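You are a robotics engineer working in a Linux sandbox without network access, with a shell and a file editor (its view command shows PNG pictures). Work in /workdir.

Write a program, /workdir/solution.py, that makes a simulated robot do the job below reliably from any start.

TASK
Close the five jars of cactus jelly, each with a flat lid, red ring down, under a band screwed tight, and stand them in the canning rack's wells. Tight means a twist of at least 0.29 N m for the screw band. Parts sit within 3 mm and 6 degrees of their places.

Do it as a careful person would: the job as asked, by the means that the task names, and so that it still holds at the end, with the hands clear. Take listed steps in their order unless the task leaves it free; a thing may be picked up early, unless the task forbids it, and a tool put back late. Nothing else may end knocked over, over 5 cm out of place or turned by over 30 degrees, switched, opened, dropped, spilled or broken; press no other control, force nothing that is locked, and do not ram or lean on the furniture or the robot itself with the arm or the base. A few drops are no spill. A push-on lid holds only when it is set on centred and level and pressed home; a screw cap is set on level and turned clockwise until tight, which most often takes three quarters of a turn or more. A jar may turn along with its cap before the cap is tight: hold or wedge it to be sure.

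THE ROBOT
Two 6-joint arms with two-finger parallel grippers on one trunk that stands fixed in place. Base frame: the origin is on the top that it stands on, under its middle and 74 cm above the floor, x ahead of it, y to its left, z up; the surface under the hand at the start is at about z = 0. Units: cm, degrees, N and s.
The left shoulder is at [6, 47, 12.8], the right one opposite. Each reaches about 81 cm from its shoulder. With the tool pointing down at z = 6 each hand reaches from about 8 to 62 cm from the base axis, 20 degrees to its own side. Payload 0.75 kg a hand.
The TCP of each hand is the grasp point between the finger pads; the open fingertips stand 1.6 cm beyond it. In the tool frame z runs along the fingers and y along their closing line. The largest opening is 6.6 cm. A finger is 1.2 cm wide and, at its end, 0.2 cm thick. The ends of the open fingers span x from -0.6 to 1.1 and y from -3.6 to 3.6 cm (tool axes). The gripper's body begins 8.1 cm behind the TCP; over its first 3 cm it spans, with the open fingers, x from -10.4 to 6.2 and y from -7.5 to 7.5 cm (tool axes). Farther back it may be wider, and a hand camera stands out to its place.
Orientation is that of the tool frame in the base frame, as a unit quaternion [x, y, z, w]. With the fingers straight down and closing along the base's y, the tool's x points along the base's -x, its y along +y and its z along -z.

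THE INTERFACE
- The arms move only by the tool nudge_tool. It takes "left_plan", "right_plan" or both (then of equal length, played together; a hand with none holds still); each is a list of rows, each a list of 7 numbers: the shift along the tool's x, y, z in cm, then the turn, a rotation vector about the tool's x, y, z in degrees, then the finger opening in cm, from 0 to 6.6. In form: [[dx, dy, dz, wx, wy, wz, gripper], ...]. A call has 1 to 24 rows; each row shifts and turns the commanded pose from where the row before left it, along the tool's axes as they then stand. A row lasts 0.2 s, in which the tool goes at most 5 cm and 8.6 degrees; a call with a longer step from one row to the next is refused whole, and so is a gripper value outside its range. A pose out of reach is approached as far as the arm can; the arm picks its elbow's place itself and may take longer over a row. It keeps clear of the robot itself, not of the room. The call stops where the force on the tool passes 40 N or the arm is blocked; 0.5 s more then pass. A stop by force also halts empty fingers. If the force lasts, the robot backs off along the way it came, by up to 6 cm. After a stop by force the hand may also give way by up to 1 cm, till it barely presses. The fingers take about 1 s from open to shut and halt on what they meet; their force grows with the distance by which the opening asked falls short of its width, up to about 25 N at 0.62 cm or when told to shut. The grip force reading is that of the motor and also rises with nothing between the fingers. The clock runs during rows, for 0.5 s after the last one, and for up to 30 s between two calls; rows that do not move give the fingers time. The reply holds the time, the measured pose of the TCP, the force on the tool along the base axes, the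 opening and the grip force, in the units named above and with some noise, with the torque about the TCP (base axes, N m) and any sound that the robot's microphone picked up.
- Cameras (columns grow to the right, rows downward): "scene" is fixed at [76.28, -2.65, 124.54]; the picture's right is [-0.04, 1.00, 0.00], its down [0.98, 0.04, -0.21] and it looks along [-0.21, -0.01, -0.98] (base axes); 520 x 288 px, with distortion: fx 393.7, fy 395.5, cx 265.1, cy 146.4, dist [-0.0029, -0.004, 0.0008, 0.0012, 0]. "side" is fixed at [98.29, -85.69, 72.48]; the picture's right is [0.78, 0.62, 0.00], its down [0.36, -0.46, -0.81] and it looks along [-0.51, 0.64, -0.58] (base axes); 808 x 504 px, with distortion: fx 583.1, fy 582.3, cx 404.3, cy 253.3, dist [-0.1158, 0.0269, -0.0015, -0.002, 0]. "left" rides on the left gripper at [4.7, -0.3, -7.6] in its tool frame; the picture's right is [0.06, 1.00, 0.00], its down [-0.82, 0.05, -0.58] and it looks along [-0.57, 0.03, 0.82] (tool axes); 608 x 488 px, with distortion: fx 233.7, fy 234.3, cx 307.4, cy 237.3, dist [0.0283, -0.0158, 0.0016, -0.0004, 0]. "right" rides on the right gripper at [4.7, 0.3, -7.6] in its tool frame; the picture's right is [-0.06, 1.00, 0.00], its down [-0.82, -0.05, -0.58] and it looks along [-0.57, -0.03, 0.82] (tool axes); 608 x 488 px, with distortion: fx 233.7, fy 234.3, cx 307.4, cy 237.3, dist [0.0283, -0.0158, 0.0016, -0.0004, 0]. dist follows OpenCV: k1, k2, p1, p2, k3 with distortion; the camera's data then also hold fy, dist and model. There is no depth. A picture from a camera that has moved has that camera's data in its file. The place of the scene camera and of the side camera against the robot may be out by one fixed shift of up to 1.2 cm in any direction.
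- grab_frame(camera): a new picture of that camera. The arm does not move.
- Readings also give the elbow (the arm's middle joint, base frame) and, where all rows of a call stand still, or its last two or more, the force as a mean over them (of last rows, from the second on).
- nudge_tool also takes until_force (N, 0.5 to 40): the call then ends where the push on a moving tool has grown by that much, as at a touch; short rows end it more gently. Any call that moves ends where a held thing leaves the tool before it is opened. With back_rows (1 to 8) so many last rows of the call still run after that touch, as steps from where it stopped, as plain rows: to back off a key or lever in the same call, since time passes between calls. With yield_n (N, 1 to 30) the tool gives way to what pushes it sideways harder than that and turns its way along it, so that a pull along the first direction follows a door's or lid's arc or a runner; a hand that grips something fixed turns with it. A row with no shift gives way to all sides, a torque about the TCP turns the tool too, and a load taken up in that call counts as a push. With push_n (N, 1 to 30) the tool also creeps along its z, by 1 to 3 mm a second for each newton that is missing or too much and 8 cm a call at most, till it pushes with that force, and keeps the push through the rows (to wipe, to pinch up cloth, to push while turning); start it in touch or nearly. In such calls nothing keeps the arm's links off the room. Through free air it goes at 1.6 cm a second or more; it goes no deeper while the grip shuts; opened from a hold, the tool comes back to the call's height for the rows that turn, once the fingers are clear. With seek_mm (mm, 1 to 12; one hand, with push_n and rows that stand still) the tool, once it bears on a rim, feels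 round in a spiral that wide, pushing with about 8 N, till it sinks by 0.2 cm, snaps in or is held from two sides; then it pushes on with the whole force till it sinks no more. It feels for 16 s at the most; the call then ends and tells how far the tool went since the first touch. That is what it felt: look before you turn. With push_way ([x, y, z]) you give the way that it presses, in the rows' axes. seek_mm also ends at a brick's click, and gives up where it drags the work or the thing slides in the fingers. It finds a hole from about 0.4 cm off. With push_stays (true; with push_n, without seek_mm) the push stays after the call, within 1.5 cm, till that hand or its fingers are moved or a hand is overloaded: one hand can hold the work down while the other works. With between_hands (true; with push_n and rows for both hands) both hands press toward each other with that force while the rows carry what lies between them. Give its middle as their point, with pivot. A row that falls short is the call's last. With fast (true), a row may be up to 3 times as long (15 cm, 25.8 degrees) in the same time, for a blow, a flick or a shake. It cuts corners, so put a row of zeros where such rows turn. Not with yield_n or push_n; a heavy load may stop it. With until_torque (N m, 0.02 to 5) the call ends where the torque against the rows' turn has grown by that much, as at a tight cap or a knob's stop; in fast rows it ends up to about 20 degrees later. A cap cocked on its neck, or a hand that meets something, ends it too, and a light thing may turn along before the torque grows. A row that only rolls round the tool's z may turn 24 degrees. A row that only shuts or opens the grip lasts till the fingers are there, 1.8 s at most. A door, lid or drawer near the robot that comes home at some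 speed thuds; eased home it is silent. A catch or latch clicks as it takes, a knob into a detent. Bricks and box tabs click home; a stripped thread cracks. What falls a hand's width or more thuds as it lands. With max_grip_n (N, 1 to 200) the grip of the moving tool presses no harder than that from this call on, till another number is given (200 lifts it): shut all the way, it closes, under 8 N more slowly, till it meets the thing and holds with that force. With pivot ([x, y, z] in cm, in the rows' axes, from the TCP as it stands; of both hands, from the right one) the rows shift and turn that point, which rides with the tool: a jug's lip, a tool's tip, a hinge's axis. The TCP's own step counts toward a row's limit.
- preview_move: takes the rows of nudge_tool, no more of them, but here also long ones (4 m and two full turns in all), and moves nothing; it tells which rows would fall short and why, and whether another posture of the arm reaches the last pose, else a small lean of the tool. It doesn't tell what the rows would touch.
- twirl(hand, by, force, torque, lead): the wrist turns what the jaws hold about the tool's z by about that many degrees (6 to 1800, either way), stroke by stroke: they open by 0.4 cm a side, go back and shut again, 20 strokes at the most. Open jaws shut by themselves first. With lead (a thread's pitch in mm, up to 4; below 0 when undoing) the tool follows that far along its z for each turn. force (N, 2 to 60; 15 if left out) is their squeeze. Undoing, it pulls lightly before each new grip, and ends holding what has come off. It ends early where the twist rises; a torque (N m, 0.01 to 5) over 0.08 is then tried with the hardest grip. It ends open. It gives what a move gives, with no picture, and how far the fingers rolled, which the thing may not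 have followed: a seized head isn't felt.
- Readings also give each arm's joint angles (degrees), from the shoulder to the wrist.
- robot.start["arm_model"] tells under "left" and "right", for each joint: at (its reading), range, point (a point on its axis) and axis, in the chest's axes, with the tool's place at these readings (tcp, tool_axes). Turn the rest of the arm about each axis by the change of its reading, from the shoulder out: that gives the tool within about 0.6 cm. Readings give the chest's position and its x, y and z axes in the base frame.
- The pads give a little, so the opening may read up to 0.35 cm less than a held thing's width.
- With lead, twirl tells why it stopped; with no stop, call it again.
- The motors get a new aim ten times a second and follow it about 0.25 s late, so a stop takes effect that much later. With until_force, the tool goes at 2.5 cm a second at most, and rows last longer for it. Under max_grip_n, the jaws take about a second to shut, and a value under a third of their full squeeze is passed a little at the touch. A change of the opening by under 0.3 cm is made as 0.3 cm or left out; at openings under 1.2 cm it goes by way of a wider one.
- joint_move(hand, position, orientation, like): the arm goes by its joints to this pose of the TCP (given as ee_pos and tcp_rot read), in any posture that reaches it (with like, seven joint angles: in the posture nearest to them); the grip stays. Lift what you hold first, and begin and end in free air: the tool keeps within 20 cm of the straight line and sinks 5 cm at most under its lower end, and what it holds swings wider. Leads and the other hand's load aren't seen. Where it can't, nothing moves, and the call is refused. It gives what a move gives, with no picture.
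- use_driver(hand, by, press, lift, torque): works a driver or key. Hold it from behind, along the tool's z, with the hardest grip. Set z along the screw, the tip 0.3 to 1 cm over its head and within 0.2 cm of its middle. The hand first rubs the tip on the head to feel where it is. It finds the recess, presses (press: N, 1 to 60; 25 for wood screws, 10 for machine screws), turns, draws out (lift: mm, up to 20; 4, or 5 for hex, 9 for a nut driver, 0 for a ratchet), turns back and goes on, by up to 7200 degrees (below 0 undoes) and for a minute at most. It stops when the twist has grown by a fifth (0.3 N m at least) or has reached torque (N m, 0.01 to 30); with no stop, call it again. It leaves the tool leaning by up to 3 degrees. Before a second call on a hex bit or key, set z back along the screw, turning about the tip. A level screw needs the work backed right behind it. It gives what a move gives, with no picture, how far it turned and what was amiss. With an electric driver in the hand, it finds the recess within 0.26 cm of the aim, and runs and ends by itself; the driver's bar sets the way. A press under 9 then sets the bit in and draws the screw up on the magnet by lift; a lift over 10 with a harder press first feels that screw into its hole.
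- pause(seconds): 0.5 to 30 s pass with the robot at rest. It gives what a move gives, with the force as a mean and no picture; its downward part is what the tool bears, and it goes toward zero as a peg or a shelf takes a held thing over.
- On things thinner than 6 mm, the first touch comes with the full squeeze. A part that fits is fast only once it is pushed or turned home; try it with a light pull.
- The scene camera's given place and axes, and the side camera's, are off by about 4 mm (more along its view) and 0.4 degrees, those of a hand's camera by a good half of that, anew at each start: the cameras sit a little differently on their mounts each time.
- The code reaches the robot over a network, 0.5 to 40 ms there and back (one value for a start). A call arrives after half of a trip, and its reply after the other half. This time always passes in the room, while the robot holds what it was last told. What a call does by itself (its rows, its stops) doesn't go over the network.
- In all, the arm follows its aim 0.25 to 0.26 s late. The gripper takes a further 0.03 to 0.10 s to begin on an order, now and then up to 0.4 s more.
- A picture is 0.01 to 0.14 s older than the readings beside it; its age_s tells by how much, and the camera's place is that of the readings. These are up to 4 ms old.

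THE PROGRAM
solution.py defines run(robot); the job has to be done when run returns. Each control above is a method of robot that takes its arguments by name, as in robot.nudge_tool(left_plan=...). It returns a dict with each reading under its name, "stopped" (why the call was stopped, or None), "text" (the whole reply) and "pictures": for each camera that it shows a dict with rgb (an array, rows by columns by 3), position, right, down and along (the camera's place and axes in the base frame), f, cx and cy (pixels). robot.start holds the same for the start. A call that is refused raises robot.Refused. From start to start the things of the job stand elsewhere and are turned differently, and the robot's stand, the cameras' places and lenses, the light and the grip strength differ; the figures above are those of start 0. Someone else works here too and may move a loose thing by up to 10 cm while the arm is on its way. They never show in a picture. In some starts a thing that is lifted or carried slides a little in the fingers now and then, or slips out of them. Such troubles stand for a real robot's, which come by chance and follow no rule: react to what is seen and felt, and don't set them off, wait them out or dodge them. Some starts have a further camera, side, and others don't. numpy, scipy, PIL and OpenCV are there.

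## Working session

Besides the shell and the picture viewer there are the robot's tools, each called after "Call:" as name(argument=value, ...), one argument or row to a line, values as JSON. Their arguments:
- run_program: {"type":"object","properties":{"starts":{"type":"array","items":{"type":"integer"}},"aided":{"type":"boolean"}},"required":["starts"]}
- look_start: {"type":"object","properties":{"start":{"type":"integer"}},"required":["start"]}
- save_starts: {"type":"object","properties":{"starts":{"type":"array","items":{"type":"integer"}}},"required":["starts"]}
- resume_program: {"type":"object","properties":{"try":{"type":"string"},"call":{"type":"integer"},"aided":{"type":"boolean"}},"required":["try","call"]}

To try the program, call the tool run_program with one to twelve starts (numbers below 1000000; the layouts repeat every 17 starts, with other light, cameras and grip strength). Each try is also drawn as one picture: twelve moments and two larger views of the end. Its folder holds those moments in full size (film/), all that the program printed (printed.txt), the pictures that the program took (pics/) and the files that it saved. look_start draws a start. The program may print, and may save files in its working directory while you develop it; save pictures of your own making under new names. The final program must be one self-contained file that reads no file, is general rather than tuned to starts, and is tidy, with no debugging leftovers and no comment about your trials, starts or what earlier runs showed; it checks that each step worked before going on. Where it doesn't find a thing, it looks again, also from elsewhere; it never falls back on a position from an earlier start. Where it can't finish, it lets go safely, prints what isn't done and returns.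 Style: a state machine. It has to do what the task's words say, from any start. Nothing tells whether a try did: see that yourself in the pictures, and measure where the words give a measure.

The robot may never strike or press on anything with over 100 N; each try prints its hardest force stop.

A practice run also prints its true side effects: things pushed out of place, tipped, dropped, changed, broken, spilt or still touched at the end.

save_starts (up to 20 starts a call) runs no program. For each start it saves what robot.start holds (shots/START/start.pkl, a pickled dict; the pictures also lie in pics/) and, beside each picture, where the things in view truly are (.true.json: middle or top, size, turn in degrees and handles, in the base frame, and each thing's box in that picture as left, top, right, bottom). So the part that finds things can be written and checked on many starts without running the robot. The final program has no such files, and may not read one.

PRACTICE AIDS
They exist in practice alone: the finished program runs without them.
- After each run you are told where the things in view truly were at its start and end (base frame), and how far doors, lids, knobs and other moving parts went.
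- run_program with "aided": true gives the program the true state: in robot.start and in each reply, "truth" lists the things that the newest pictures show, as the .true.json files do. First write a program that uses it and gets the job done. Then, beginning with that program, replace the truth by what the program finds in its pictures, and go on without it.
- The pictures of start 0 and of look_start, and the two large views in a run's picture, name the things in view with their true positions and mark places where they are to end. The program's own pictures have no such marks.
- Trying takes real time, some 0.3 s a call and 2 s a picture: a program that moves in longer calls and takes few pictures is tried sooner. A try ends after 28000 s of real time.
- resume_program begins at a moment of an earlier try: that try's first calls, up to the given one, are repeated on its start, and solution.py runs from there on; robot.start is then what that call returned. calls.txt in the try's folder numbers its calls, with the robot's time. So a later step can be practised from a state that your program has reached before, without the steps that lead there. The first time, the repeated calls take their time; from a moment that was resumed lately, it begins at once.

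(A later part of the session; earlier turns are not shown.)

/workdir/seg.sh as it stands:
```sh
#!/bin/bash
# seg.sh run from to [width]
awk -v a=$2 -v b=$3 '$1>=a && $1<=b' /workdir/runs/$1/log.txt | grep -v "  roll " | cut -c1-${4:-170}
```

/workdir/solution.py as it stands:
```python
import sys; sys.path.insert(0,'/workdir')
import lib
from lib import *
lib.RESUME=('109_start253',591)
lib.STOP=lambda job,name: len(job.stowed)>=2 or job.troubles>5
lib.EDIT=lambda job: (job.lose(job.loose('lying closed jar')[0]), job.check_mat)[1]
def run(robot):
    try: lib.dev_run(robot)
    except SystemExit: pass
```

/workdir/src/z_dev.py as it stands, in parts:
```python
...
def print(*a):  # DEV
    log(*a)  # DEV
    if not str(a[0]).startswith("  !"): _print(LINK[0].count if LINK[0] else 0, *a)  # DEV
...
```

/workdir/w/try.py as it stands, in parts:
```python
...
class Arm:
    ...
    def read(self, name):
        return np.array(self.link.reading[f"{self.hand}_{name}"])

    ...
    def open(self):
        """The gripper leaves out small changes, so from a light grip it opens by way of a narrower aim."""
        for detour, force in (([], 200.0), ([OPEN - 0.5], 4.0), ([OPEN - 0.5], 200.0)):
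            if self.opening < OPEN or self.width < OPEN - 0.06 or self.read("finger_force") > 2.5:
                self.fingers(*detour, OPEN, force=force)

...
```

```bash
cd /workdir && python build.py && wc -l solution.py && grep -n -i -E "DEV|debug|pickle|log\(|open\(|trial|start [0-9]" solution.py | head -20; python -c "import ast;ast.parse(open('solution.py').read());print('ok')"
```

```text
2554 lines; longest 175
2554 solution.py
207:                layer = np.dstack([90 * np.log((r + g + b) / 3 + 50), 260 * (r - b) / (r + b + 60)])
286:    light = cv2.GaussianBlur(np.log(shot.image.mean(2) + 30), (0, 0), 0.7)
377:    """How well drawn edges agree with the picture in each of many trials; place gives their pixels in these."""
413:        slides, trials = box((-far, far), (0, 0), (-far, far), 0.15), []
419:            trials.append((score.max(), part.moved(slides[score.argmax()], np.eye(3))))
420:        held = max(trials, key=lambda trial: trial[0])[1]
492:    for layer in (90 * np.log((r + g + b) / 3 + 50), 260 * (r - b) / (r + b + 60), 150 * (r - g) / (r + g + 30)):
936:    def open(self):
947:            self.open()
1796:        arm.open()
1859:            arm.open()
1924:        self.make_way_for(arms[0]).open()
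1986:        self.make_way_for(arm).open()
2010:        self.make_way_for(arm).open()
2068:        arm.open()
2106:            arm.open()
2139:        self.make_way_for(self.left).open()
2290:        self.make_way_for(arm).open()
2308:        self.make_way_for(arm).open()
ok
```

```bash
cd /workdir && ./seg.sh 113_start253 0 800 160 | grep -i -E "refit|mat|board" | head -30; ls runs | tail -5
```

```text
591 == check_mat t 975 real 0
593 refit mat [-0.4   1.75  0.  ] -3.0 0.9734398 0.96357733
593 refit board [-0.15 -0.15  0.  ] 0.0 0.96686906 0.9058736
607 == check_mat t 1033 real 87
610 refit mat [-0.15  0.    0.  ] -0.375 0.9744657 0.9734398
610 refit board [-0.15 -0.15  0.  ] 0.0 0.96739733 0.9058736
109_start253
110_start253
111_start253
112_start253
113_start253
```

```bash
cd /workdir && python build.py && cp solution.py w/clean_114.py && rm -rf old/src_114 && cp -r src old/src_114 && head -40 solution.py && tail -30 solution.py && ls runs | tail -3
```

```text
2554 lines; longest 175
import copy
import itertools
from contextlib import contextmanager, suppress
from functools import cache, partial

import cv2
import numpy as np
from scipy.optimize import least_squares
from scipy.spatial.transform import Rotation

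RADIAN = np.pi / 180
UP = np.array([0.0, 0.0, 1.0])
EX, EY = np.array([1.0, 0.0, 0.0]), np.array([0.0, 1.0, 0.0])


# ---------------------------------------------------------------- geometry

def unit(v):
    return v / np.maximum(np.linalg.norm(v, axis=-1, keepdims=True), 1e-9)


def size(v):
    return float(np.linalg.norm(v))


def cross(a, b):
    return a[..., [1, 2, 0]] * b[..., [2, 0, 1]] - a[..., [2, 0, 1]] * b[..., [1, 2, 0]]


def turn(axis, degrees):
    x, y, z = axis
    skew = np.array([[0, -z, y], [z, 0, -x], [-y, x, 0]], float)
    a = np.radians(degrees)
    return np.eye(3) + np.sin(a) * skew + (1 - np.cos(a)) * skew @ skew


def to_matrix(vector):
    return turn(unit(np.asarray(vector, float)), size(vector))


            if first and self.roll < self.FIRST + 130:
                feel.twists.append(twist)
            elif twist > feel.free_twist + 0.12:
                twists.append(twist - feel.free_twist)
                firm_steps = 2
            if not twists:
                misses[self.roll] = self.miss
        if first and len(misses) > 4:
            feel.find_axis(misses)


class WedgedStroke(Stroke):
    """The fingertips press on the lid, inside the flange, and are spread against the flange's edge."""

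    POINT, OPENING, DEPTH = PAD, 4.6, 0.2

    def turn(self):
        for count in range(10):
            self.step(3, self.FIRM)
            if count and abs(self.lopsided) < 0.35:
                self.arm.fingers(6.0)
                while self.going and self.roll < self.FIRST + 100 and self.arm.width < 5.3:
                    self.jar.twists.append(self.step(6, self.FIRM) - self.feel.free_twist)
                self.arm.fingers(self.OPENING)
                break


def run(robot):
    job = Job(robot)
    job.run(job.survey)
111_start253
112_start253
113_start253
```

Call:
run_program(
  starts=[254,255,256,257,258,259,260,261,262,263,264,265],
)

```text
start 254: the program ran to its end; ended at 1718 s after 1146 calls; force stops 0; side effects: none; picture: runs/114_start254/film.png
truly, at the start (base frame, cm): canning rack middle [48.7, -11.3, 1.9], turned 92.0 degrees; jelly jar middle [55.6, -53.9, 5.8], turned 127.0 degrees; flat lid middle [62.5, 8.7, 2.4], turned 88.0 degrees; jelly jar middle [69.2, -29.4, 5.8], turned 64.0 degrees; flat lid middle [62.9, 19.1, 2.4], turned 88.0 degrees; jelly jar middle [59.1, -32.8, 5.8], turned -78.0 degrees; flat lid middle [63.3, 29.5, 2.4], turned 88.0 degrees; jelly jar middle [37.7, -51.6, 5.8], turned -97.0 degrees; flat lid middle [63.7, 39.9, 2.4], turned 88.0 degrees; jelly jar middle [44.3, -39.1, 5.8], turned 75.0 degrees; flat lid middle [51.7, 14.3, 2.4], turned 88.0 degrees; screw band middle [40.5, 9.6, 1.8], turned 88.0 degrees; screw band middle [38.5, 21.0, 1.8], turned 85.0 degrees; screw band middle [41.1, 31.7, 1.8], turned 89.0 degrees; screw band middle [38.9, 42.1, 1.8], turned -118.0 degrees; screw band middle [53.3, 45.3, 1.7], turned 24.0 degrees
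truly, at the end (base frame, cm): canning rack middle [48.7, -11.3, 1.9], turned 92.0 degrees; jelly jar middle [40.6, -11.5, 5.6], turned 67.0 degrees; flat lid middle [46.5, -19.3, 10.4], turned 21.0 degrees; jelly jar middle [46.5, -19.3, 5.6], turned 53.0 degrees; flat lid middle [55.3, -6.1, 10.4], turned 8.0 degrees; jelly jar middle [55.7, -15.9, 5.6], turned -110.0 degrees; flat lid middle [46.1, -3.5, 10.4], turned -58.0 degrees; jelly jar middle [46.0, -3.5, 5.6], turned -168.0 degrees; flat lid middle [40.7, -11.4, 10.4], turned -61.0 degrees; jelly jar middle [55.4, -6.2, 5.6], turned 32.0 degrees; flat lid middle [55.7, -15.8, 10.4], turned 19.0 degrees; screw band middle [55.4, -6.2, 10.0], turned -58.0 degrees; screw band middle [55.7, -15.9, 10.0], turned -75.0 degrees; screw band middle [46.5, -19.3, 10.0], turned -80.0 degrees; screw band middle [46.0, -3.5, 10.0], turned -9.0 degrees; screw band middle [40.6, -11.5, 10.0], turned 139.0 degrees
Band 1 has taken a twist of 0.41 N m.
Band 2 has taken a twist of 0.40 N m.
Band 3 has taken a twist of 0.44 N m.
Band 4 has taken a twist of 0.40 N m.
Trouble: the fingers have missed the band's wall
Band 5 has taken a twist of 0.44 N m.
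All jars stand closed in the rack.

start 255: the program ran to its end; ended at 1800 s after 1194 calls; force stops 0; side effects: none; picture: runs/114_start255/film.png
truly, at the start (base frame, cm): canning rack middle [45.5, -4.0, 1.9], turned 92.0 degrees; jelly jar middle [60.8, -47.2, 5.8], turned -63.0 degrees; flat lid middle [59.2, 17.0, 2.4], turned 89.0 degrees; jelly jar middle [55.9, -27.6, 5.8], turned 163.0 degrees; flat lid middle [59.3, 27.4, 2.4], turned 89.0 degrees; jelly jar middle [45.8, -31.3, 5.8], turned 0.0 degrees; flat lid middle [59.4, 37.8, 2.4], turned 89.0 degrees; jelly jar middle [32.1, -56.2, 3.4], turned 2.0 degrees; flat lid middle [59.5, 48.2, 2.4], turned 89.0 degrees; jelly jar middle [35.0, -34.8, 5.8], turned -8.0 degrees; flat lid middle [48.2, 22.3, 2.4], turned 89.0 degrees; screw band middle [37.2, 17.2, 1.8], turned 89.0 degrees; screw band middle [35.6, 28.2, 1.8], turned -80.0 degrees; screw band middle [37.4, 38.0, 1.8], turned 89.0 degrees; screw band middle [32.9, 51.1, 1.5], turned 91.0 degrees; screw band middle [48.5, 44.2, 1.8], turned 45.0 degrees
truly, at the end (base frame, cm): canning rack middle [45.6, -4.0, 1.9], turned 93.0 degrees; jelly jar middle [42.7, 3.7, 5.6], turned -46.0 degrees; flat lid middle [43.4, -12.0, 10.4], turned -22.0 degrees; jelly jar middle [52.2, 1.1, 5.6], turned 174.0 degrees; flat lid middle [52.2, 1.2, 10.4], turned 37.0 degrees; jelly jar middle [43.4, -12.0, 5.6], turned -31.0 degrees; flat lid middle [42.7, 3.7, 10.4], turned 27.0 degrees; jelly jar middle [37.4, -4.5, 5.6], turned 161.0 degrees; flat lid middle [37.4, -4.5, 10.4], turned -28.0 degrees; jelly jar middle [52.5, -8.5, 5.6], turned -28.0 degrees; flat lid middle [52.4, -8.6, 10.4], turned -4.0 degrees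; screw band middle [43.4, -12.0, 10.0], turned -102.0 degrees; screw band middle [52.5, -8.5, 10.0], turned 92.0 degrees; screw band middle [52.2, 1.1, 10.0], turned -58.0 degrees; screw band middle [37.4, -4.5, 10.0], turned -125.0 degrees; screw band middle [42.7, 3.7, 10.0], turned -117.0 degrees
Band 1 has taken a twist of 0.42 N m.
Band 2 has taken a twist of 0.40 N m.
Band 3 has taken a twist of 0.46 N m.
Band 4 has taken a twist of 0.38 N m.
Band 5 has taken a twist of 0.38 N m.
All jars stand closed in the rack.

start 256: the program ran to its end; ended at 1744 s after 1156 calls; force stops 0; side effects: none; picture: runs/114_start256/film.png
truly, at the start (base frame, cm): canning rack middle [51.0, -10.0, 1.9], turned 90.0 degrees; jelly jar middle [47.8, -53.2, 5.8], turned 123.0 degrees; flat lid middle [63.2, 10.9, 2.4], turned 89.0 degrees; jelly jar middle [63.3, -47.1, 5.8], turned 151.0 degrees; flat lid middle [63.4, 21.3, 2.4], turned 89.0 degrees; jelly jar middle [51.7, -39.6, 5.8], turned 93.0 degrees; flat lid middle [63.6, 31.7, 2.4], turned 89.0 degrees; jelly jar middle [37.9, -53.9, 5.8], turned -5.0 degrees; flat lid middle [63.8, 42.1, 2.4], turned 89.0 degrees; jelly jar middle [36.1, -38.5, 5.8], turned 103.0 degrees; flat lid middle [52.3, 16.4, 2.4], turned 89.0 degrees; screw band middle [39.3, 8.8, 1.8], turned 162.0 degrees; screw band middle [36.3, 21.0, 1.8], turned -144.0 degrees; screw band middle [41.6, 32.2, 1.8], turned 89.0 degrees; screw band middle [42.0, 47.5, 1.7], turned -160.0 degrees; screw band middle [52.7, 37.2, 1.8], turned 89.0 degrees
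truly, at the end (base frame, cm): canning rack middle [51.0, -10.0, 1.9], turned 90.0 degrees; jelly jar middle [48.5, -2.2, 5.6], turned 105.0 degrees; flat lid middle [57.9, -5.2, 10.4], turned 5.0 degrees; jelly jar middle [48.4, -17.8, 5.6], turned 108.0 degrees; flat lid middle [48.4, -17.7, 10.4], turned -18.0 degrees; jelly jar middle [57.8, -14.8, 5.6], turned 42.0 degrees; flat lid middle [42.7, -10.1, 10.4], turned 4.0 degrees; jelly jar middle [42.7, -10.2, 5.6], turned -6.0 degrees; flat lid middle [48.5, -2.1, 10.4], turned -21.0 degrees; jelly jar middle [57.9, -5.2, 5.6], turned 47.0 degrees; flat lid middle [57.8, -14.7, 10.4], turned -6.0 degrees; screw band middle [57.9, -5.2, 10.0], turned -23.0 degrees; screw band middle [57.8, -14.8, 10.0], turned 32.0 degrees; screw band middle [48.4, -17.8, 10.0], turned -117.0 degrees; screw band middle [48.5, -2.2, 10.0], turned -16.0 degrees; screw band middle [42.7, -10.2, 10.0], turned -96.0 degrees
Band 1 has taken a twist of 0.39 N m.
Trouble: the fingers have missed the band's wall
Trouble: the band is not where it was
Band 2 has taken a twist of 0.39 N m.
Band 3 has taken a twist of 0.45 N m.
Band 4 has taken a twist of 0.37 N m.
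Band 5 has taken a twist of 0.39 N m.
All jars stand closed in the rack.

start 257: the program ran to its end; ended at 1598 s after 1062 calls; force stops 0; side effects: none; picture: runs/114_start257/film.png
truly, at the start (base frame, cm): canning rack middle [55.5, -9.0, 1.9], turned 93.0 degrees; jelly jar middle [68.1, -48.8, 5.8], turned -105.0 degrees; flat lid middle [65.7, 12.2, 2.4], turned 93.0 degrees; jelly jar middle [58.4, -34.9, 5.8], turned 167.0 degrees; flat lid middle [65.2, 22.6, 2.4], turned 93.0 degrees; jelly jar middle [40.2, -53.3, 5.8], turned 61.0 degrees; flat lid middle [64.7, 33.0, 2.4], turned 93.0 degrees; jelly jar middle [39.1, -41.6, 5.8], turned -70.0 degrees; flat lid middle [64.2, 43.4, 2.4], turned 93.0 degrees; jelly jar middle [46.8, -31.1, 5.8], turned -178.0 degrees; flat lid middle [54.5, 16.9, 2.4], turned 93.0 degrees; screw band middle [43.7, 11.2, 1.8], turned 93.0 degrees; screw band middle [43.0, 26.4, 1.8], turned 92.0 degrees; screw band middle [52.9, 26.4, 1.8], turned -67.0 degrees; screw band middle [39.0, 43.7, 1.8], turned -158.0 degrees; screw band middle [53.5, 37.7, 1.8], turned 93.0 degrees
truly, at the end (base frame, cm): canning rack middle [55.5, -9.0, 1.9], turned 93.0 degrees; jelly jar middle [47.2, -9.6, 5.6], turned -122.0 degrees; flat lid middle [62.5, -13.6, 10.4], turned 25.0 degrees; jelly jar middle [62.5, -13.5, 5.6], turned 146.0 degrees; flat lid middle [53.4, -16.9, 10.4], turned 3.0 degrees; jelly jar middle [52.6, -1.2, 5.6], turned 13.0 degrees; flat lid middle [47.2, -9.6, 10.4], turned -15.0 degrees; jelly jar middle [53.4, -17.0, 5.6], turned -108.0 degrees; flat lid middle [52.6, -1.2, 10.4], turned -47.0 degrees; jelly jar middle [62.1, -3.8, 5.6], turned 169.0 degrees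; flat lid middle [62.1, -3.8, 10.4], turned 12.0 degrees; screw band middle [53.4, -17.0, 10.0], turned -64.0 degrees; screw band middle [62.1, -3.8, 10.0], turned -84.0 degrees; screw band middle [62.5, -13.5, 10.0], turned 108.0 degrees; screw band middle [52.6, -1.2, 10.0], turned -27.0 degrees; screw band middle [47.2, -9.6, 10.0], turned -111.0 degrees
Band 1 has taken a twist of 0.46 N m.
Band 2 has taken a twist of 0.41 N m.
Band 3 has taken a twist of 0.39 N m.
Band 4 has taken a twist of 0.38 N m.
Band 5 has taken a twist of 0.42 N m.
All jars stand closed in the rack.

start 258: the program ran to its end; ended at 1859 s after 1243 calls; force stops 0; side effects: none; picture: runs/114_start258/film.png
truly, at the start (base frame, cm): canning rack middle [52.1, -4.1, 1.9], turned 3.0 degrees; jelly jar middle [50.8, -49.0, 5.8], turned 145.0 degrees; flat lid middle [59.4, 18.0, 2.4], turned 93.0 degrees; jelly jar middle [61.6, -28.0, 5.8], turned 7.0 degrees; flat lid middle [58.8, 28.4, 2.4], turned 93.0 degrees; jelly jar middle [61.4, -47.4, 5.8], turned 71.0 degrees; flat lid middle [58.3, 38.8, 2.4], turned 93.0 degrees; jelly jar middle [34.2, -26.4, 5.8], turned 8.0 degrees; flat lid middle [57.7, 49.2, 2.4], turned 93.0 degrees; jelly jar middle [46.3, -23.2, 5.8], turned 15.0 degrees; flat lid middle [48.1, 22.6, 2.4], turned 93.0 degrees; screw band middle [37.4, 16.8, 1.8], turned 93.0 degrees; screw band middle [34.0, 27.2, 1.8], turned -111.0 degrees; screw band middle [36.3, 37.6, 1.8], turned 93.0 degrees; screw band middle [32.9, 47.8, 1.8], turned 4.0 degrees; screw band middle [47.0, 43.4, 1.8], turned 93.0 degrees
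truly, at the end (base frame, cm): canning rack middle [52.7, -3.8, 1.9], turned 4.0 degrees; jelly jar middle [52.1, 4.4, 5.6], turned 116.0 degrees; flat lid middle [58.1, -10.2, 10.4], turned -29.0 degrees; jelly jar middle [58.1, -10.3, 5.6], turned -17.0 degrees; flat lid middle [48.2, -10.7, 10.4], turned -46.0 degrees; jelly jar middle [44.7, -1.7, 5.6], turned 117.0 degrees; flat lid middle [44.7, -1.8, 10.4], turned 6.0 degrees; jelly jar middle [48.3, -10.7, 5.6], turned -88.0 degrees; flat lid middle [52.2, 4.4, 10.4], turned -40.0 degrees; jelly jar middle [60.5, -0.7, 5.6], turned -64.0 degrees; flat lid middle [60.5, -0.8, 10.4], turned -21.0 degrees; screw band middle [58.1, -10.3, 10.0], turned -111.0 degrees; screw band middle [60.5, -0.7, 10.0], turned 35.0 degrees; screw band middle [48.3, -10.7, 10.0], turned -145.0 degrees; screw band middle [52.1, 4.4, 10.0], turned 140.0 degrees; screw band middle [44.7, -1.7, 10.0], turned -98.0 degrees
Band 1 has taken a twist of 0.40 N m.
Band 2 has taken a twist of 0.45 N m.
Band 3 has taken a twist of 0.40 N m.
Band 4 has taken a twist of 0.44 N m.
Band 5 has taken a twist of 0.41 N m.
Trouble: something is in the way above the ring
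All jars stand closed in the rack.

start 259: the program ran to its end; ended at 1817 s after 1253 calls; force stops 0; side effects: none; picture: runs/114_start259/film.png
truly, at the start (base frame, cm): canning rack middle [48.2, -8.7, 1.9], turned 89.0 degrees; jelly jar middle [50.2, -28.9, 5.8], turned -85.0 degrees; flat lid middle [62.1, 10.5, 2.4], turned 88.0 degrees; jelly jar middle [43.3, -47.5, 5.8], turned -151.0 degrees; flat lid middle [62.5, 20.8, 2.4], turned 88.0 degrees; jelly jar middle [67.0, -29.1, 5.8], turned -114.0 degrees; flat lid middle [63.0, 31.2, 2.4], turned 88.0 degrees; jelly jar middle [64.4, -62.7, 3.4], turned 6.0 degrees; flat lid middle [63.4, 41.6, 2.4], turned 88.0 degrees; jelly jar middle [40.5, -29.8, 5.8], turned -89.0 degrees; flat lid middle [51.3, 16.1, 2.4], turned 88.0 degrees; screw band middle [40.1, 11.4, 1.8], turned 88.0 degrees; screw band middle [42.7, 20.8, 1.8], turned 170.0 degrees; screw band middle [41.0, 32.1, 1.8], turned 88.0 degrees; screw band middle [38.7, 43.9, 1.8], turned -144.0 degrees; screw band middle [52.4, 47.4, 1.6], turned -34.0 degrees
truly, at the end (base frame, cm): canning rack middle [48.3, -8.7, 1.9], turned 90.0 degrees; jelly jar middle [45.7, -16.4, 5.6], turned -147.0 degrees; flat lid middle [45.7, -16.4, 10.4], turned -18.0 degrees; jelly jar middle [39.9, -8.7, 5.6], turned -129.0 degrees; flat lid middle [55.0, -3.7, 10.4], turned 9.0 degrees; jelly jar middle [55.0, -3.8, 5.6], turned -124.0 degrees; flat lid middle [39.8, -8.6, 10.4], turned 31.0 degrees; jelly jar middle [45.8, -0.7, 5.6], turned 176.0 degrees; flat lid middle [45.8, -0.8, 10.4], turned -2.0 degrees; jelly jar middle [54.8, -13.6, 5.6], turned -153.0 degrees; flat lid middle [54.8, -13.6, 10.4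], turned -13.0 degrees; screw band middle [55.0, -3.8, 10.0], turned -62.0 degrees; screw band middle [54.8, -13.6, 10.0], turned -31.0 degrees; screw band middle [45.7, -16.4, 10.0], turned -123.0 degrees; screw band middle [39.9, -8.7, 10.0], turned 63.0 degrees; screw band middle [45.8, -0.7, 10.0], turned 134.0 degrees
Band 1 has taken a twist of 0.43 N m.
Band 2 has taken a twist of 0.43 N m.
Band 3 has taken a twist of 0.38 N m.
Band 4 has taken a twist of 0.35 N m.
Band 5 has taken a twist of 0.38 N m.
All jars stand closed in the rack.

start 260: the program ran to its end; ended at 944 s after 424 calls; force stops 0; side effects: none; picture: runs/114_start260/film.png
truly, at the start (base frame, cm): canning rack middle [48.9, -11.1, 1.9], turned 87.0 degrees; jelly jar middle [49.4, -53.8, 5.8], turned -8.0 degrees; flat lid middle [64.0, 13.1, 2.4], turned 92.0 degrees; jelly jar middle [60.7, -30.5, 5.8], turned 121.0 degrees; flat lid middle [63.6, 23.5, 2.4], turned 92.0 degrees; jelly jar middle [60.8, -51.4, 5.8], turned 140.0 degrees; flat lid middle [63.3, 33.9, 2.4], turned 92.0 degrees; jelly jar middle [39.4, -52.1, 5.8], turned -86.0 degrees; flat lid middle [63.0, 44.3, 2.4], turned 92.0 degrees; jelly jar middle [42.0, -37.1, 5.8], turned 132.0 degrees; flat lid middle [52.8, 17.9, 2.4], turned 92.0 degrees; screw band middle [39.4, 10.7, 1.8], turned -171.0 degrees; screw band middle [35.4, 22.6, 1.7], turned -179.0 degrees; screw band middle [41.3, 33.2, 1.8], turned 92.0 degrees; screw band middle [36.4, 45.8, 1.6], turned -128.0 degrees; screw band middle [52.9, 37.8, 1.8], turned 75.0 degrees
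truly, at the end (base frame, cm): canning rack middle [49.0, -11.0, 1.9], turned 88.0 degrees; jelly jar middle [49.4, -53.8, 5.8], turned -8.0 degrees; flat lid middle [64.0, 13.1, 2.4], turned 92.0 degrees; jelly jar middle [62.9, 1.1, 4.8], turned 140.0 degrees; flat lid middle [63.6, 23.5, 2.4], turned 92.0 degrees; jelly jar middle [60.8, -51.4, 5.8], turned 140.0 degrees; flat lid middle [63.3, 33.9, 2.4], turned 92.0 degrees; jelly jar middle [39.4, -52.1, 5.8], turned -86.0 degrees; flat lid middle [63.0, 44.3, 2.4], turned 92.0 degrees; jelly jar middle [42.0, -37.1, 5.8], turned 132.0 degrees; flat lid middle [55.2, 30.0, 1.2], turned 131.0 degrees; screw band middle [45.7, 24.1, 1.8], turned -154.0 degrees; screw band middle [35.4, 22.6, 1.7], turned -179.0 degrees; screw band middle [41.3, 33.2, 1.8], turned 92.0 degrees; screw band middle [36.4, 45.8, 1.6], turned -128.0 degrees; screw band middle [52.9, 37.8, 1.8], turned 75.0 degrees
Trouble: stopped in row 8 (left hand): the held thing left the tool
Trouble: stopped in row 16 (right hand): the held thing left the tool
Trouble: the jar in work is not found
Trouble: the jar in work is not seen
Trouble: the jar in work is not found
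Trouble: the jar in work is not found
Trouble: the jar in work is not found
Trouble: the jar in work is not found
Trouble: the fallen jar is not where it was
Not done: 5 of the jars do not stand closed in the rack.

start 261: the program ran to its end; ended at 1737 s after 1165 calls; force stops 0; side effects: none; picture: runs/114_start261/film.png
truly, at the start (base frame, cm): canning rack middle [50.8, -7.8, 1.9], turned 179.0 degrees; jelly jar middle [68.5, -52.8, 5.8], turned 59.0 degrees; flat lid middle [61.9, 13.1, 2.4], turned 90.0 degrees; jelly jar middle [62.6, -38.1, 5.8], turned -23.0 degrees; flat lid middle [62.0, 23.5, 2.4], turned 90.0 degrees; jelly jar middle [53.5, -42.6, 5.8], turned 92.0 degrees; flat lid middle [62.0, 33.9, 2.4], turned 90.0 degrees; jelly jar middle [40.4, -45.8, 5.8], turned 34.0 degrees; flat lid middle [62.0, 44.3, 2.4], turned 90.0 degrees; jelly jar middle [53.4, -53.4, 5.8], turned -39.0 degrees; flat lid middle [50.9, 18.3, 2.4], turned 90.0 degrees; screw band middle [39.9, 13.1, 1.8], turned 90.0 degrees; screw band middle [36.5, 24.0, 1.8], turned -25.0 degrees; screw band middle [48.9, 28.8, 1.8], turned 3.0 degrees; screw band middle [34.3, 44.5, 1.8], turned -87.0 degrees; screw band middle [45.5, 44.3, 1.8], turned 130.0 degrees
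truly, at the end (base frame, cm): canning rack middle [50.8, -7.8, 1.9], turned 179.0 degrees; jelly jar middle [46.1, -1.1, 5.6], turned 50.0 degrees; flat lid middle [50.7, -16.2, 10.4], turned 20.0 degrees; jelly jar middle [50.7, -16.2, 5.6], turned -50.0 degrees; flat lid middle [42.9, -10.4, 10.4], turned 59.0 degrees; jelly jar middle [58.8, -10.6, 5.6], turned 95.0 degrees; flat lid middle [55.9, -1.2, 10.4], turned 35.0 degrees; jelly jar middle [42.9, -10.4, 5.6], turned 79.0 degrees; flat lid middle [46.1, -1.1, 10.4], turned -8.0 degrees; jelly jar middle [55.9, -1.2, 5.6], turned -11.0 degrees; flat lid middle [58.8, -10.6, 10.4], turned 9.0 degrees; screw band middle [42.9, -10.4, 10.0], turned -14.0 degrees; screw band middle [58.8, -10.6, 10.0], turned 154.0 degrees; screw band middle [50.7, -16.2, 10.0], turned -171.0 degrees; screw band middle [55.9, -1.2, 10.0], turned 111.0 degrees; screw band middle [46.1, -1.1, 10.0], turned -68.0 degrees
Band 1 has taken a twist of 0.47 N m.
Trouble: the lid is not where it was
Band 2 has taken a twist of 0.45 N m.
Band 3 has taken a twist of 0.38 N m.
Band 4 has taken a twist of 0.39 N m.
Band 5 has taken a twist of 0.43 N m.
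All jars stand closed in the rack.

start 262: the program ran to its end; ended at 1865 s after 1254 calls; force stops 0; side effects: none; picture: runs/114_start262/film.png
truly, at the start (base frame, cm): canning rack middle [49.3, -11.5, 1.9], turned 84.0 degrees; jelly jar middle [52.9, -35.5, 5.8], turned 135.0 degrees; flat lid middle [62.4, 11.2, 2.4], turned 88.0 degrees; jelly jar middle [67.9, -33.0, 5.8], turned -100.0 degrees; flat lid middle [62.7, 21.6, 2.4], turned 88.0 degrees; jelly jar middle [51.3, -53.7, 5.8], turned 16.0 degrees; flat lid middle [63.0, 32.0, 2.4], turned 88.0 degrees; jelly jar middle [42.1, -47.2, 5.8], turned 172.0 degrees; flat lid middle [63.3, 42.4, 2.4], turned 88.0 degrees; jelly jar middle [28.3, -37.9, 3.4], turned 91.0 degrees; flat lid middle [51.6, 16.7, 2.4], turned 88.0 degrees; screw band middle [39.5, 34.6, 1.8], turned 151.0 degrees; screw band middle [40.3, 13.5, 1.8], turned 47.0 degrees; screw band middle [50.6, 26.4, 1.8], turned 11.0 degrees; screw band middle [51.4, 47.2, 1.8], turned -169.0 degrees; screw band middle [52.2, 37.5, 1.8], turned 88.0 degrees
truly, at the end (base frame, cm): canning rack middle [49.4, -11.6, 1.9], turned 84.0 degrees; jelly jar middle [55.6, -17.1, 5.6], turned 109.0 degrees; flat lid middle [46.1, -19.0, 10.4], turned -30.0 degrees; jelly jar middle [46.1, -19.0, 5.6], turned -154.0 degrees; flat lid middle [56.8, -7.6, 10.4], turned 9.0 degrees; jelly jar middle [41.0, -10.8, 5.6], turned 39.0 degrees; flat lid middle [41.0, -10.8, 10.4], turned 30.0 degrees; jelly jar middle [56.7, -7.5, 5.6], turned 155.0 degrees; flat lid middle [47.7, -3.4, 10.4], turned -33.0 degrees; jelly jar middle [47.7, -3.4, 5.6], turned -177.0 degrees; flat lid middle [55.6, -17.1, 10.4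], turned 23.0 degrees; screw band middle [56.7, -7.5, 10.0], turned -28.0 degrees; screw band middle [55.6, -17.1, 10.0], turned -95.0 degrees; screw band middle [46.1, -19.0, 10.0], turned 143.0 degrees; screw band middle [47.7, -3.4, 10.0], turned -33.0 degrees; screw band middle [41.0, -10.8, 10.0], turned -66.0 degrees
Band 1 has taken a twist of 0.38 N m.
Band 2 has taken a twist of 0.40 N m.
Trouble: the jar is not where it was
Band 3 has taken a twist of 0.39 N m.
Band 4 has taken a twist of 0.44 N m.
Band 5 has taken a twist of 0.42 N m.
All jars stand closed in the rack.

start 263: the program ran to its end; ended at 1725 s after 1156 calls; force stops 0; side effects: none; picture: runs/114_start263/film.png
truly, at the start (base frame, cm): canning rack middle [54.5, -9.8, 1.9], turned 87.0 degrees; jelly jar middle [55.3, -52.2, 5.8], turned -106.0 degrees; flat lid middle [63.9, 11.5, 2.4], turned 90.0 degrees; jelly jar middle [57.1, -29.0, 5.8], turned 12.0 degrees; flat lid middle [63.8, 21.9, 2.4], turned 90.0 degrees; jelly jar middle [68.3, -33.8, 5.8], turned -177.0 degrees; flat lid middle [63.8, 32.3, 2.4], turned 90.0 degrees; jelly jar middle [42.1, -50.7, 5.8], turned 152.0 degrees; flat lid middle [63.7, 42.7, 2.4], turned 90.0 degrees; jelly jar middle [42.8, -33.0, 5.8], turned 167.0 degrees; flat lid middle [52.8, 16.7, 2.4], turned 90.0 degrees; screw band middle [41.9, 11.4, 1.8], turned 90.0 degrees; screw band middle [41.8, 21.8, 1.8], turned 90.0 degrees; screw band middle [41.8, 32.2, 1.8], turned 90.0 degrees; screw band middle [39.1, 44.2, 1.8], turned -120.0 degrees; screw band middle [52.7, 37.5, 1.8], turned 90.0 degrees
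truly, at the end (base frame, cm): canning rack middle [54.8, -9.6, 1.9], turned 87.0 degrees; jelly jar middle [46.5, -9.3, 5.6], turned -123.0 degrees; flat lid middle [61.4, -14.8, 10.4], turned 27.0 degrees; jelly jar middle [61.8, -5.1, 5.6], turned -22.0 degrees; flat lid middle [51.9, -17.3, 10.4], turned -3.0 degrees; jelly jar middle [51.9, -17.3, 5.6], turned 146.0 degrees; flat lid middle [46.6, -9.4, 10.4], turned 9.0 degrees; jelly jar middle [52.6, -1.6, 5.6], turned 170.0 degrees; flat lid middle [52.5, -1.6, 10.4], turned 5.0 degrees; jelly jar middle [61.3, -14.7, 5.6], turned 127.0 degrees; flat lid middle [61.9, -5.1, 10.4], turned 13.0 degrees; screw band middle [61.3, -14.7, 10.0], turned -67.0 degrees; screw band middle [61.8, -5.1, 10.0], turned -83.0 degrees; screw band middle [51.9, -17.3, 10.0], turned -101.0 degrees; screw band middle [52.6, -1.6, 10.0], turned 55.0 degrees; screw band middle [46.5, -9.3, 10.0], turned -93.0 degrees
Band 1 has taken a twist of 0.37 N m.
Trouble: the lid does not sit in the fingers as it should
Band 2 has taken a twist of 0.39 N m.
Trouble: the jar is not where it was
Band 3 has taken a twist of 0.40 N m.
Band 4 has taken a twist of 0.42 N m.
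Band 5 has taken a twist of 0.37 N m.
All jars stand closed in the rack.

start 264: the program ran to its end; ended at 1684 s after 1115 calls; force stops 0; side effects: none; picture: runs/114_start264/film.png
truly, at the start (base frame, cm): canning rack middle [44.7, -3.4, 1.9], turned 91.0 degrees; jelly jar middle [58.0, -49.3, 5.8], turned -140.0 degrees; flat lid middle [57.7, 17.5, 2.4], turned 88.0 degrees; jelly jar middle [60.8, -32.0, 5.8], turned -30.0 degrees; flat lid middle [58.0, 27.9, 2.4], turned 88.0 degrees; jelly jar middle [32.1, -32.5, 5.8], turned -136.0 degrees; flat lid middle [58.3, 38.3, 2.4], turned 88.0 degrees; jelly jar middle [47.2, -44.8, 5.8], turned 37.0 degrees; flat lid middle [58.6, 48.7, 2.4], turned 88.0 degrees; jelly jar middle [42.5, -24.7, 5.8], turned 4.0 degrees; flat lid middle [46.9, 23.0, 2.4], turned 88.0 degrees; screw band middle [35.8, 18.1, 1.8], turned 88.0 degrees; screw band middle [30.3, 27.6, 1.8], turned -171.0 degrees; screw band middle [48.7, 32.6, 1.8], turned -115.0 degrees; screw band middle [30.9, 51.9, 1.5], turned 7.0 degrees; screw band middle [46.2, 49.7, 1.8], turned -10.0 degrees
truly, at the end (base frame, cm): canning rack middle [44.7, -3.4, 1.9], turned 91.0 degrees; jelly jar middle [36.5, -3.7, 5.6], turned -156.0 degrees; flat lid middle [51.5, -8.3, 10.4], turned 51.0 degrees; jelly jar middle [42.4, -11.3, 5.6], turned -58.0 degrees; flat lid middle [42.5, -11.4, 10.4], turned -26.0 degrees; jelly jar middle [51.6, -8.3, 5.6], turned -141.0 degrees; flat lid middle [42.0, 4.4, 10.4], turned 38.0 degrees; jelly jar middle [42.0, 4.4, 5.6], turned 83.0 degrees; flat lid middle [36.5, -3.6, 10.4], turned -43.0 degrees; jelly jar middle [51.4, 1.5, 5.6], turned 46.0 degrees; flat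 lid middle [51.5, 1.5, 10.4], turned 22.0 degrees; screw band middle [42.4, -11.3, 10.0], turned -94.0 degrees; screw band middle [51.4, 1.5, 10.0], turned 33.0 degrees; screw band middle [51.6, -8.3, 10.0], turned 90.0 degrees; screw band middle [36.5, -3.7, 10.0], turned 132.0 degrees; screw band middle [42.0, 4.4, 10.0], turned -170.0 degrees
Band 1 has taken a twist of 0.45 N m.
Band 2 has taken a twist of 0.38 N m.
Band 3 has taken a twist of 0.43 N m.
Band 4 has taken a twist of 0.41 N m.
Band 5 has taken a twist of 0.40 N m.
All jars stand closed in the rack.

start 265: the program ran to its end; ended at 2252 s after 1512 calls; force stops 0; side effects: none; picture: runs/114_start265/film.png
truly, at the start (base frame, cm): canning rack middle [54.2, -10.1, 1.9], turned -92.0 degrees; jelly jar middle [51.4, -40.2, 5.8], turned -9.0 degrees; flat lid middle [62.5, 12.6, 2.4], turned 89.0 degrees; jelly jar middle [66.1, -33.6, 5.8], turned -104.0 degrees; flat lid middle [62.6, 23.0, 2.4], turned 89.0 degrees; jelly jar middle [50.6, -28.1, 5.8], turned -177.0 degrees; flat lid middle [62.8, 33.4, 2.4], turned 89.0 degrees; jelly jar middle [48.6, -52.7, 5.8], turned -41.0 degrees; flat lid middle [63.0, 43.8, 2.4], turned 89.0 degrees; jelly jar middle [39.7, -29.9, 5.8], turned 45.0 degrees; flat lid middle [51.6, 18.0, 2.4], turned 89.0 degrees; screw band middle [40.5, 13.0, 1.8], turned 89.0 degrees; screw band middle [37.3, 22.1, 1.8], turned -100.0 degrees; screw band middle [51.7, 30.5, 1.8], turned 68.0 degrees; screw band middle [37.8, 46.8, 1.7], turned 27.0 degrees; screw band middle [53.0, 42.6, 1.8], turned -62.0 degrees
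truly, at the end (base frame, cm): canning rack middle [54.2, -10.1, 1.9], turned -92.0 degrees; jelly jar middle [57.3, -2.2, 5.6], turned -53.0 degrees; flat lid middle [62.6, -10.4, 10.4], turned 16.0 degrees; jelly jar middle [47.4, -14.8, 5.6], turned -134.0 degrees; flat lid middle [56.5, -18.2, 10.4], turned -6.0 degrees; jelly jar middle [62.6, -10.3, 5.6], turned 113.0 degrees; flat lid middle [57.3, -2.2, 10.4], turned -22.0 degrees; jelly jar middle [47.8, -5.0, 5.6], turned -15.0 degrees; flat lid middle [47.8, -5.1, 10.4], turned -17.0 degrees; jelly jar middle [56.6, -18.1, 5.6], turned -1.0 degrees; flat lid middle [47.4, -14.9, 10.4], turned -17.0 degrees; screw band middle [47.4, -14.8, 10.0], turned -65.0 degrees; screw band middle [62.6, -10.3, 10.0], turned 79.0 degrees; screw band middle [56.6, -18.1, 10.0], turned -108.0 degrees; screw band middle [47.8, -5.0, 10.0], turned 179.0 degrees; screw band middle [57.3, -2.2, 10.0], turned 83.0 degrees
Trouble: stopped in row 7 (left hand): the held thing left the tool
Trouble: the fingers have missed the lid
Trouble: the fingers have missed the lid
Trouble: the fingers have missed the lid
Trouble: the fingers have missed the lid
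Band 1 has taken a twist of 0.43 N m.
Trouble: the fingers have missed the lid
Trouble: the fingers have missed the lid
Trouble: the fingers have missed the lid
Trouble: the fingers have missed the lid
Band 2 has taken a twist of 0.39 N m.
Trouble: the fingers have missed the lid
Trouble: the fingers have missed the lid
Band 3 has taken a twist of 0.43 N m.
Band 4 has taken a twist of 0.43 N m.
Band 5 has taken a twist of 0.42 N m.
All jars stand closed in the rack.
```

View /workdir/runs/114_start260/film.png

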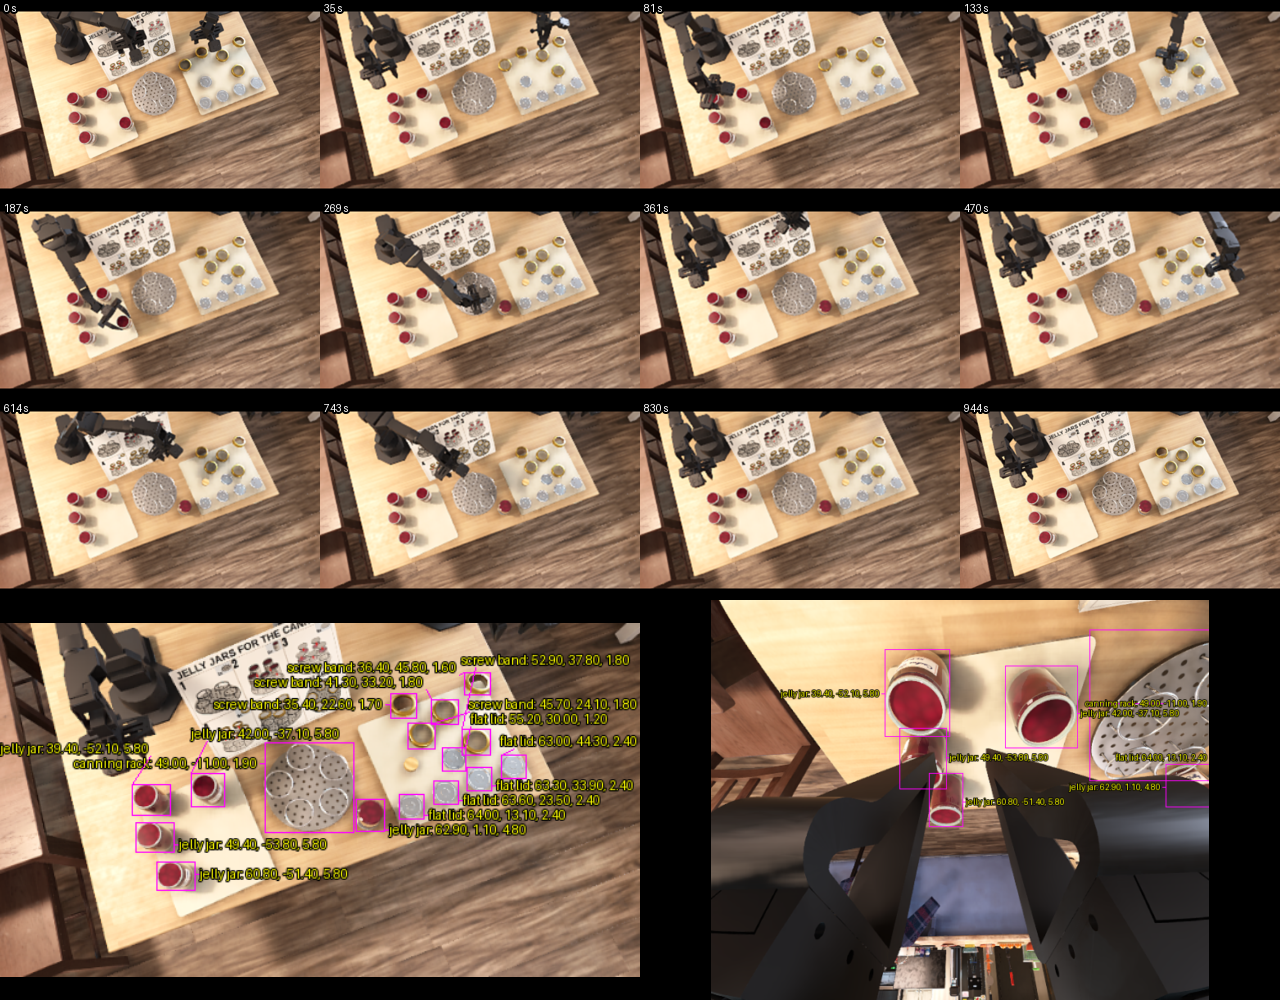

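```bash
cd /workdir && ls runs/114_start260 && sed -n 1,140p runs/114_start260/calls.txt | cut -c1-170
```

```text
calls.txt
film
film.png
pics
printed.txt
solution.py
1 3.7 s nudge_tool
2 6.8 s nudge_tool
3 6.8 s grab_frame
4 9.9 s nudge_tool
5 9.9 s grab_frame
6 13.3 s nudge_tool
7 13.3 s grab_frame
8 17.3 s nudge_tool
9 17.4 s grab_frame
10 21.1 s nudge_tool
11 21.2 s grab_frame
12 24.7 s nudge_tool
13 24.8 s grab_frame
14 28.2 s nudge_tool
15 28.2 s grab_frame
16 32.2 s nudge_tool
17 32.2 s grab_frame
18 35.3 s nudge_tool
19 35.3 s grab_frame
20 39.3 s nudge_tool
21 43.4 s nudge_tool
22 43.5 s grab_frame
23 52.4 s nudge_tool
24 52.4 s grab_frame
25 55.2 s nudge_tool
26 55.3 s grab_frame
27 60.1 s nudge_tool
28 63.1 s nudge_tool
29 63.1 s grab_frame
30 66.5 s nudge_tool
31 66.6 s grab_frame
32 70.6 s nudge_tool
33 70.6 s grab_frame
34 74.4 s nudge_tool
35 74.4 s grab_frame
36 78.0 s nudge_tool
37 78.0 s grab_frame
38 81.5 s nudge_tool
39 81.5 s grab_frame
40 85.5 s nudge_tool
41 85.5 s grab_frame
42 88.5 s nudge_tool
43 88.5 s grab_frame
44 92.6 s nudge_tool
45 96.5 s nudge_tool
46 96.5 s grab_frame
47 102.7 s nudge_tool
48 102.8 s grab_frame
49 105.8 s nudge_tool
50 105.8 s grab_frame
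51 109.8 s nudge_tool
52 109.8 s grab_frame
53 119.1 s nudge_tool
54 119.2 s grab_frame
55 121.2 s nudge_tool
56 122.0 s nudge_tool
57 123.5 s nudge_tool
58 124.2 s nudge_tool
59 125.4 s nudge_tool
60 126.7 s nudge_tool
61 126.7 s grab_frame
62 129.2 s nudge_tool
63 129.2 s grab_frame
64 130.7 s nudge_tool
65 131.4 s nudge_tool
66 132.5 s nudge_tool
67 134.3 s nudge_tool
68 135.6 s nudge_tool
69 137.2 s nudge_tool
70 138.5 s nudge_tool
71 140.5 s nudge_tool
72 140.5 s grab_frame
73 142.4 s nudge_tool
74 143.1 s nudge_tool
75 143.8 s nudge_tool
76 144.6 s nudge_tool
77 145.3 s nudge_tool
78 147.0 s nudge_tool
79 147.8 s nudge_tool
80 148.5 s nudge_tool
81 149.2 s nudge_tool
82 150.9 s nudge_tool
83 152.1 s nudge_tool
84 153.6 s nudge_tool
85 153.6 s grab_frame
86 156.8 s nudge_tool
87 157.8 s nudge_tool
88 159.9 s nudge_tool
89 159.9 s grab_frame
90 163.2 s nudge_tool
91 166.5 s nudge_tool
92 166.5 s grab_frame
93 171.3 s nudge_tool
94 172.0 s nudge_tool
95 172.0 s grab_frame
96 173.8 s nudge_tool
97 174.5 s nudge_tool
98 175.3 s nudge_tool
99 176.1 s nudge_tool
100 176.8 s nudge_tool
101 177.6 s nudge_tool
102 179.3 s nudge_tool
103 180.0 s nudge_tool
104 181.6 s nudge_tool
105 182.7 s nudge_tool
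106 184.3 s nudge_tool
107 184.3 s grab_frame
108 186.7 s nudge_tool
109 190.8 s nudge_tool
110 191.7 s nudge_tool
111 194.9 s nudge_tool
112 194.9 s grab_frame
113 200.7 s nudge_tool
114 200.7 s grab_frame
115 212.4 s nudge_tool
116 214.0 s nudge_tool
117 218.3 s nudge_tool
118 219.1 s nudge_tool
119 221.4 s nudge_tool
120 223.9 s nudge_tool
121 229.1 s nudge_tool
122 231.2 s nudge_tool
123 235.6 s nudge_tool
124 235.6 s grab_frame
125 239.6 s nudge_tool
126 239.7 s grab_frame
127 245.1 s nudge_tool
128 245.1 s grab_frame
129 254.2 s nudge_tool
130 257.7 s nudge_tool
131 258.5 s nudge_tool
132 259.2 s nudge_tool
133 261.5 s nudge_tool
134 264.1 s nudge_tool
135 269.4 s nudge_tool
136 273.6 s nudge_tool
137 275.9 s nudge_tool
138 280.1 s nudge_tool
139 280.1 s grab_frame
140 284.3 s nudge_tool
```

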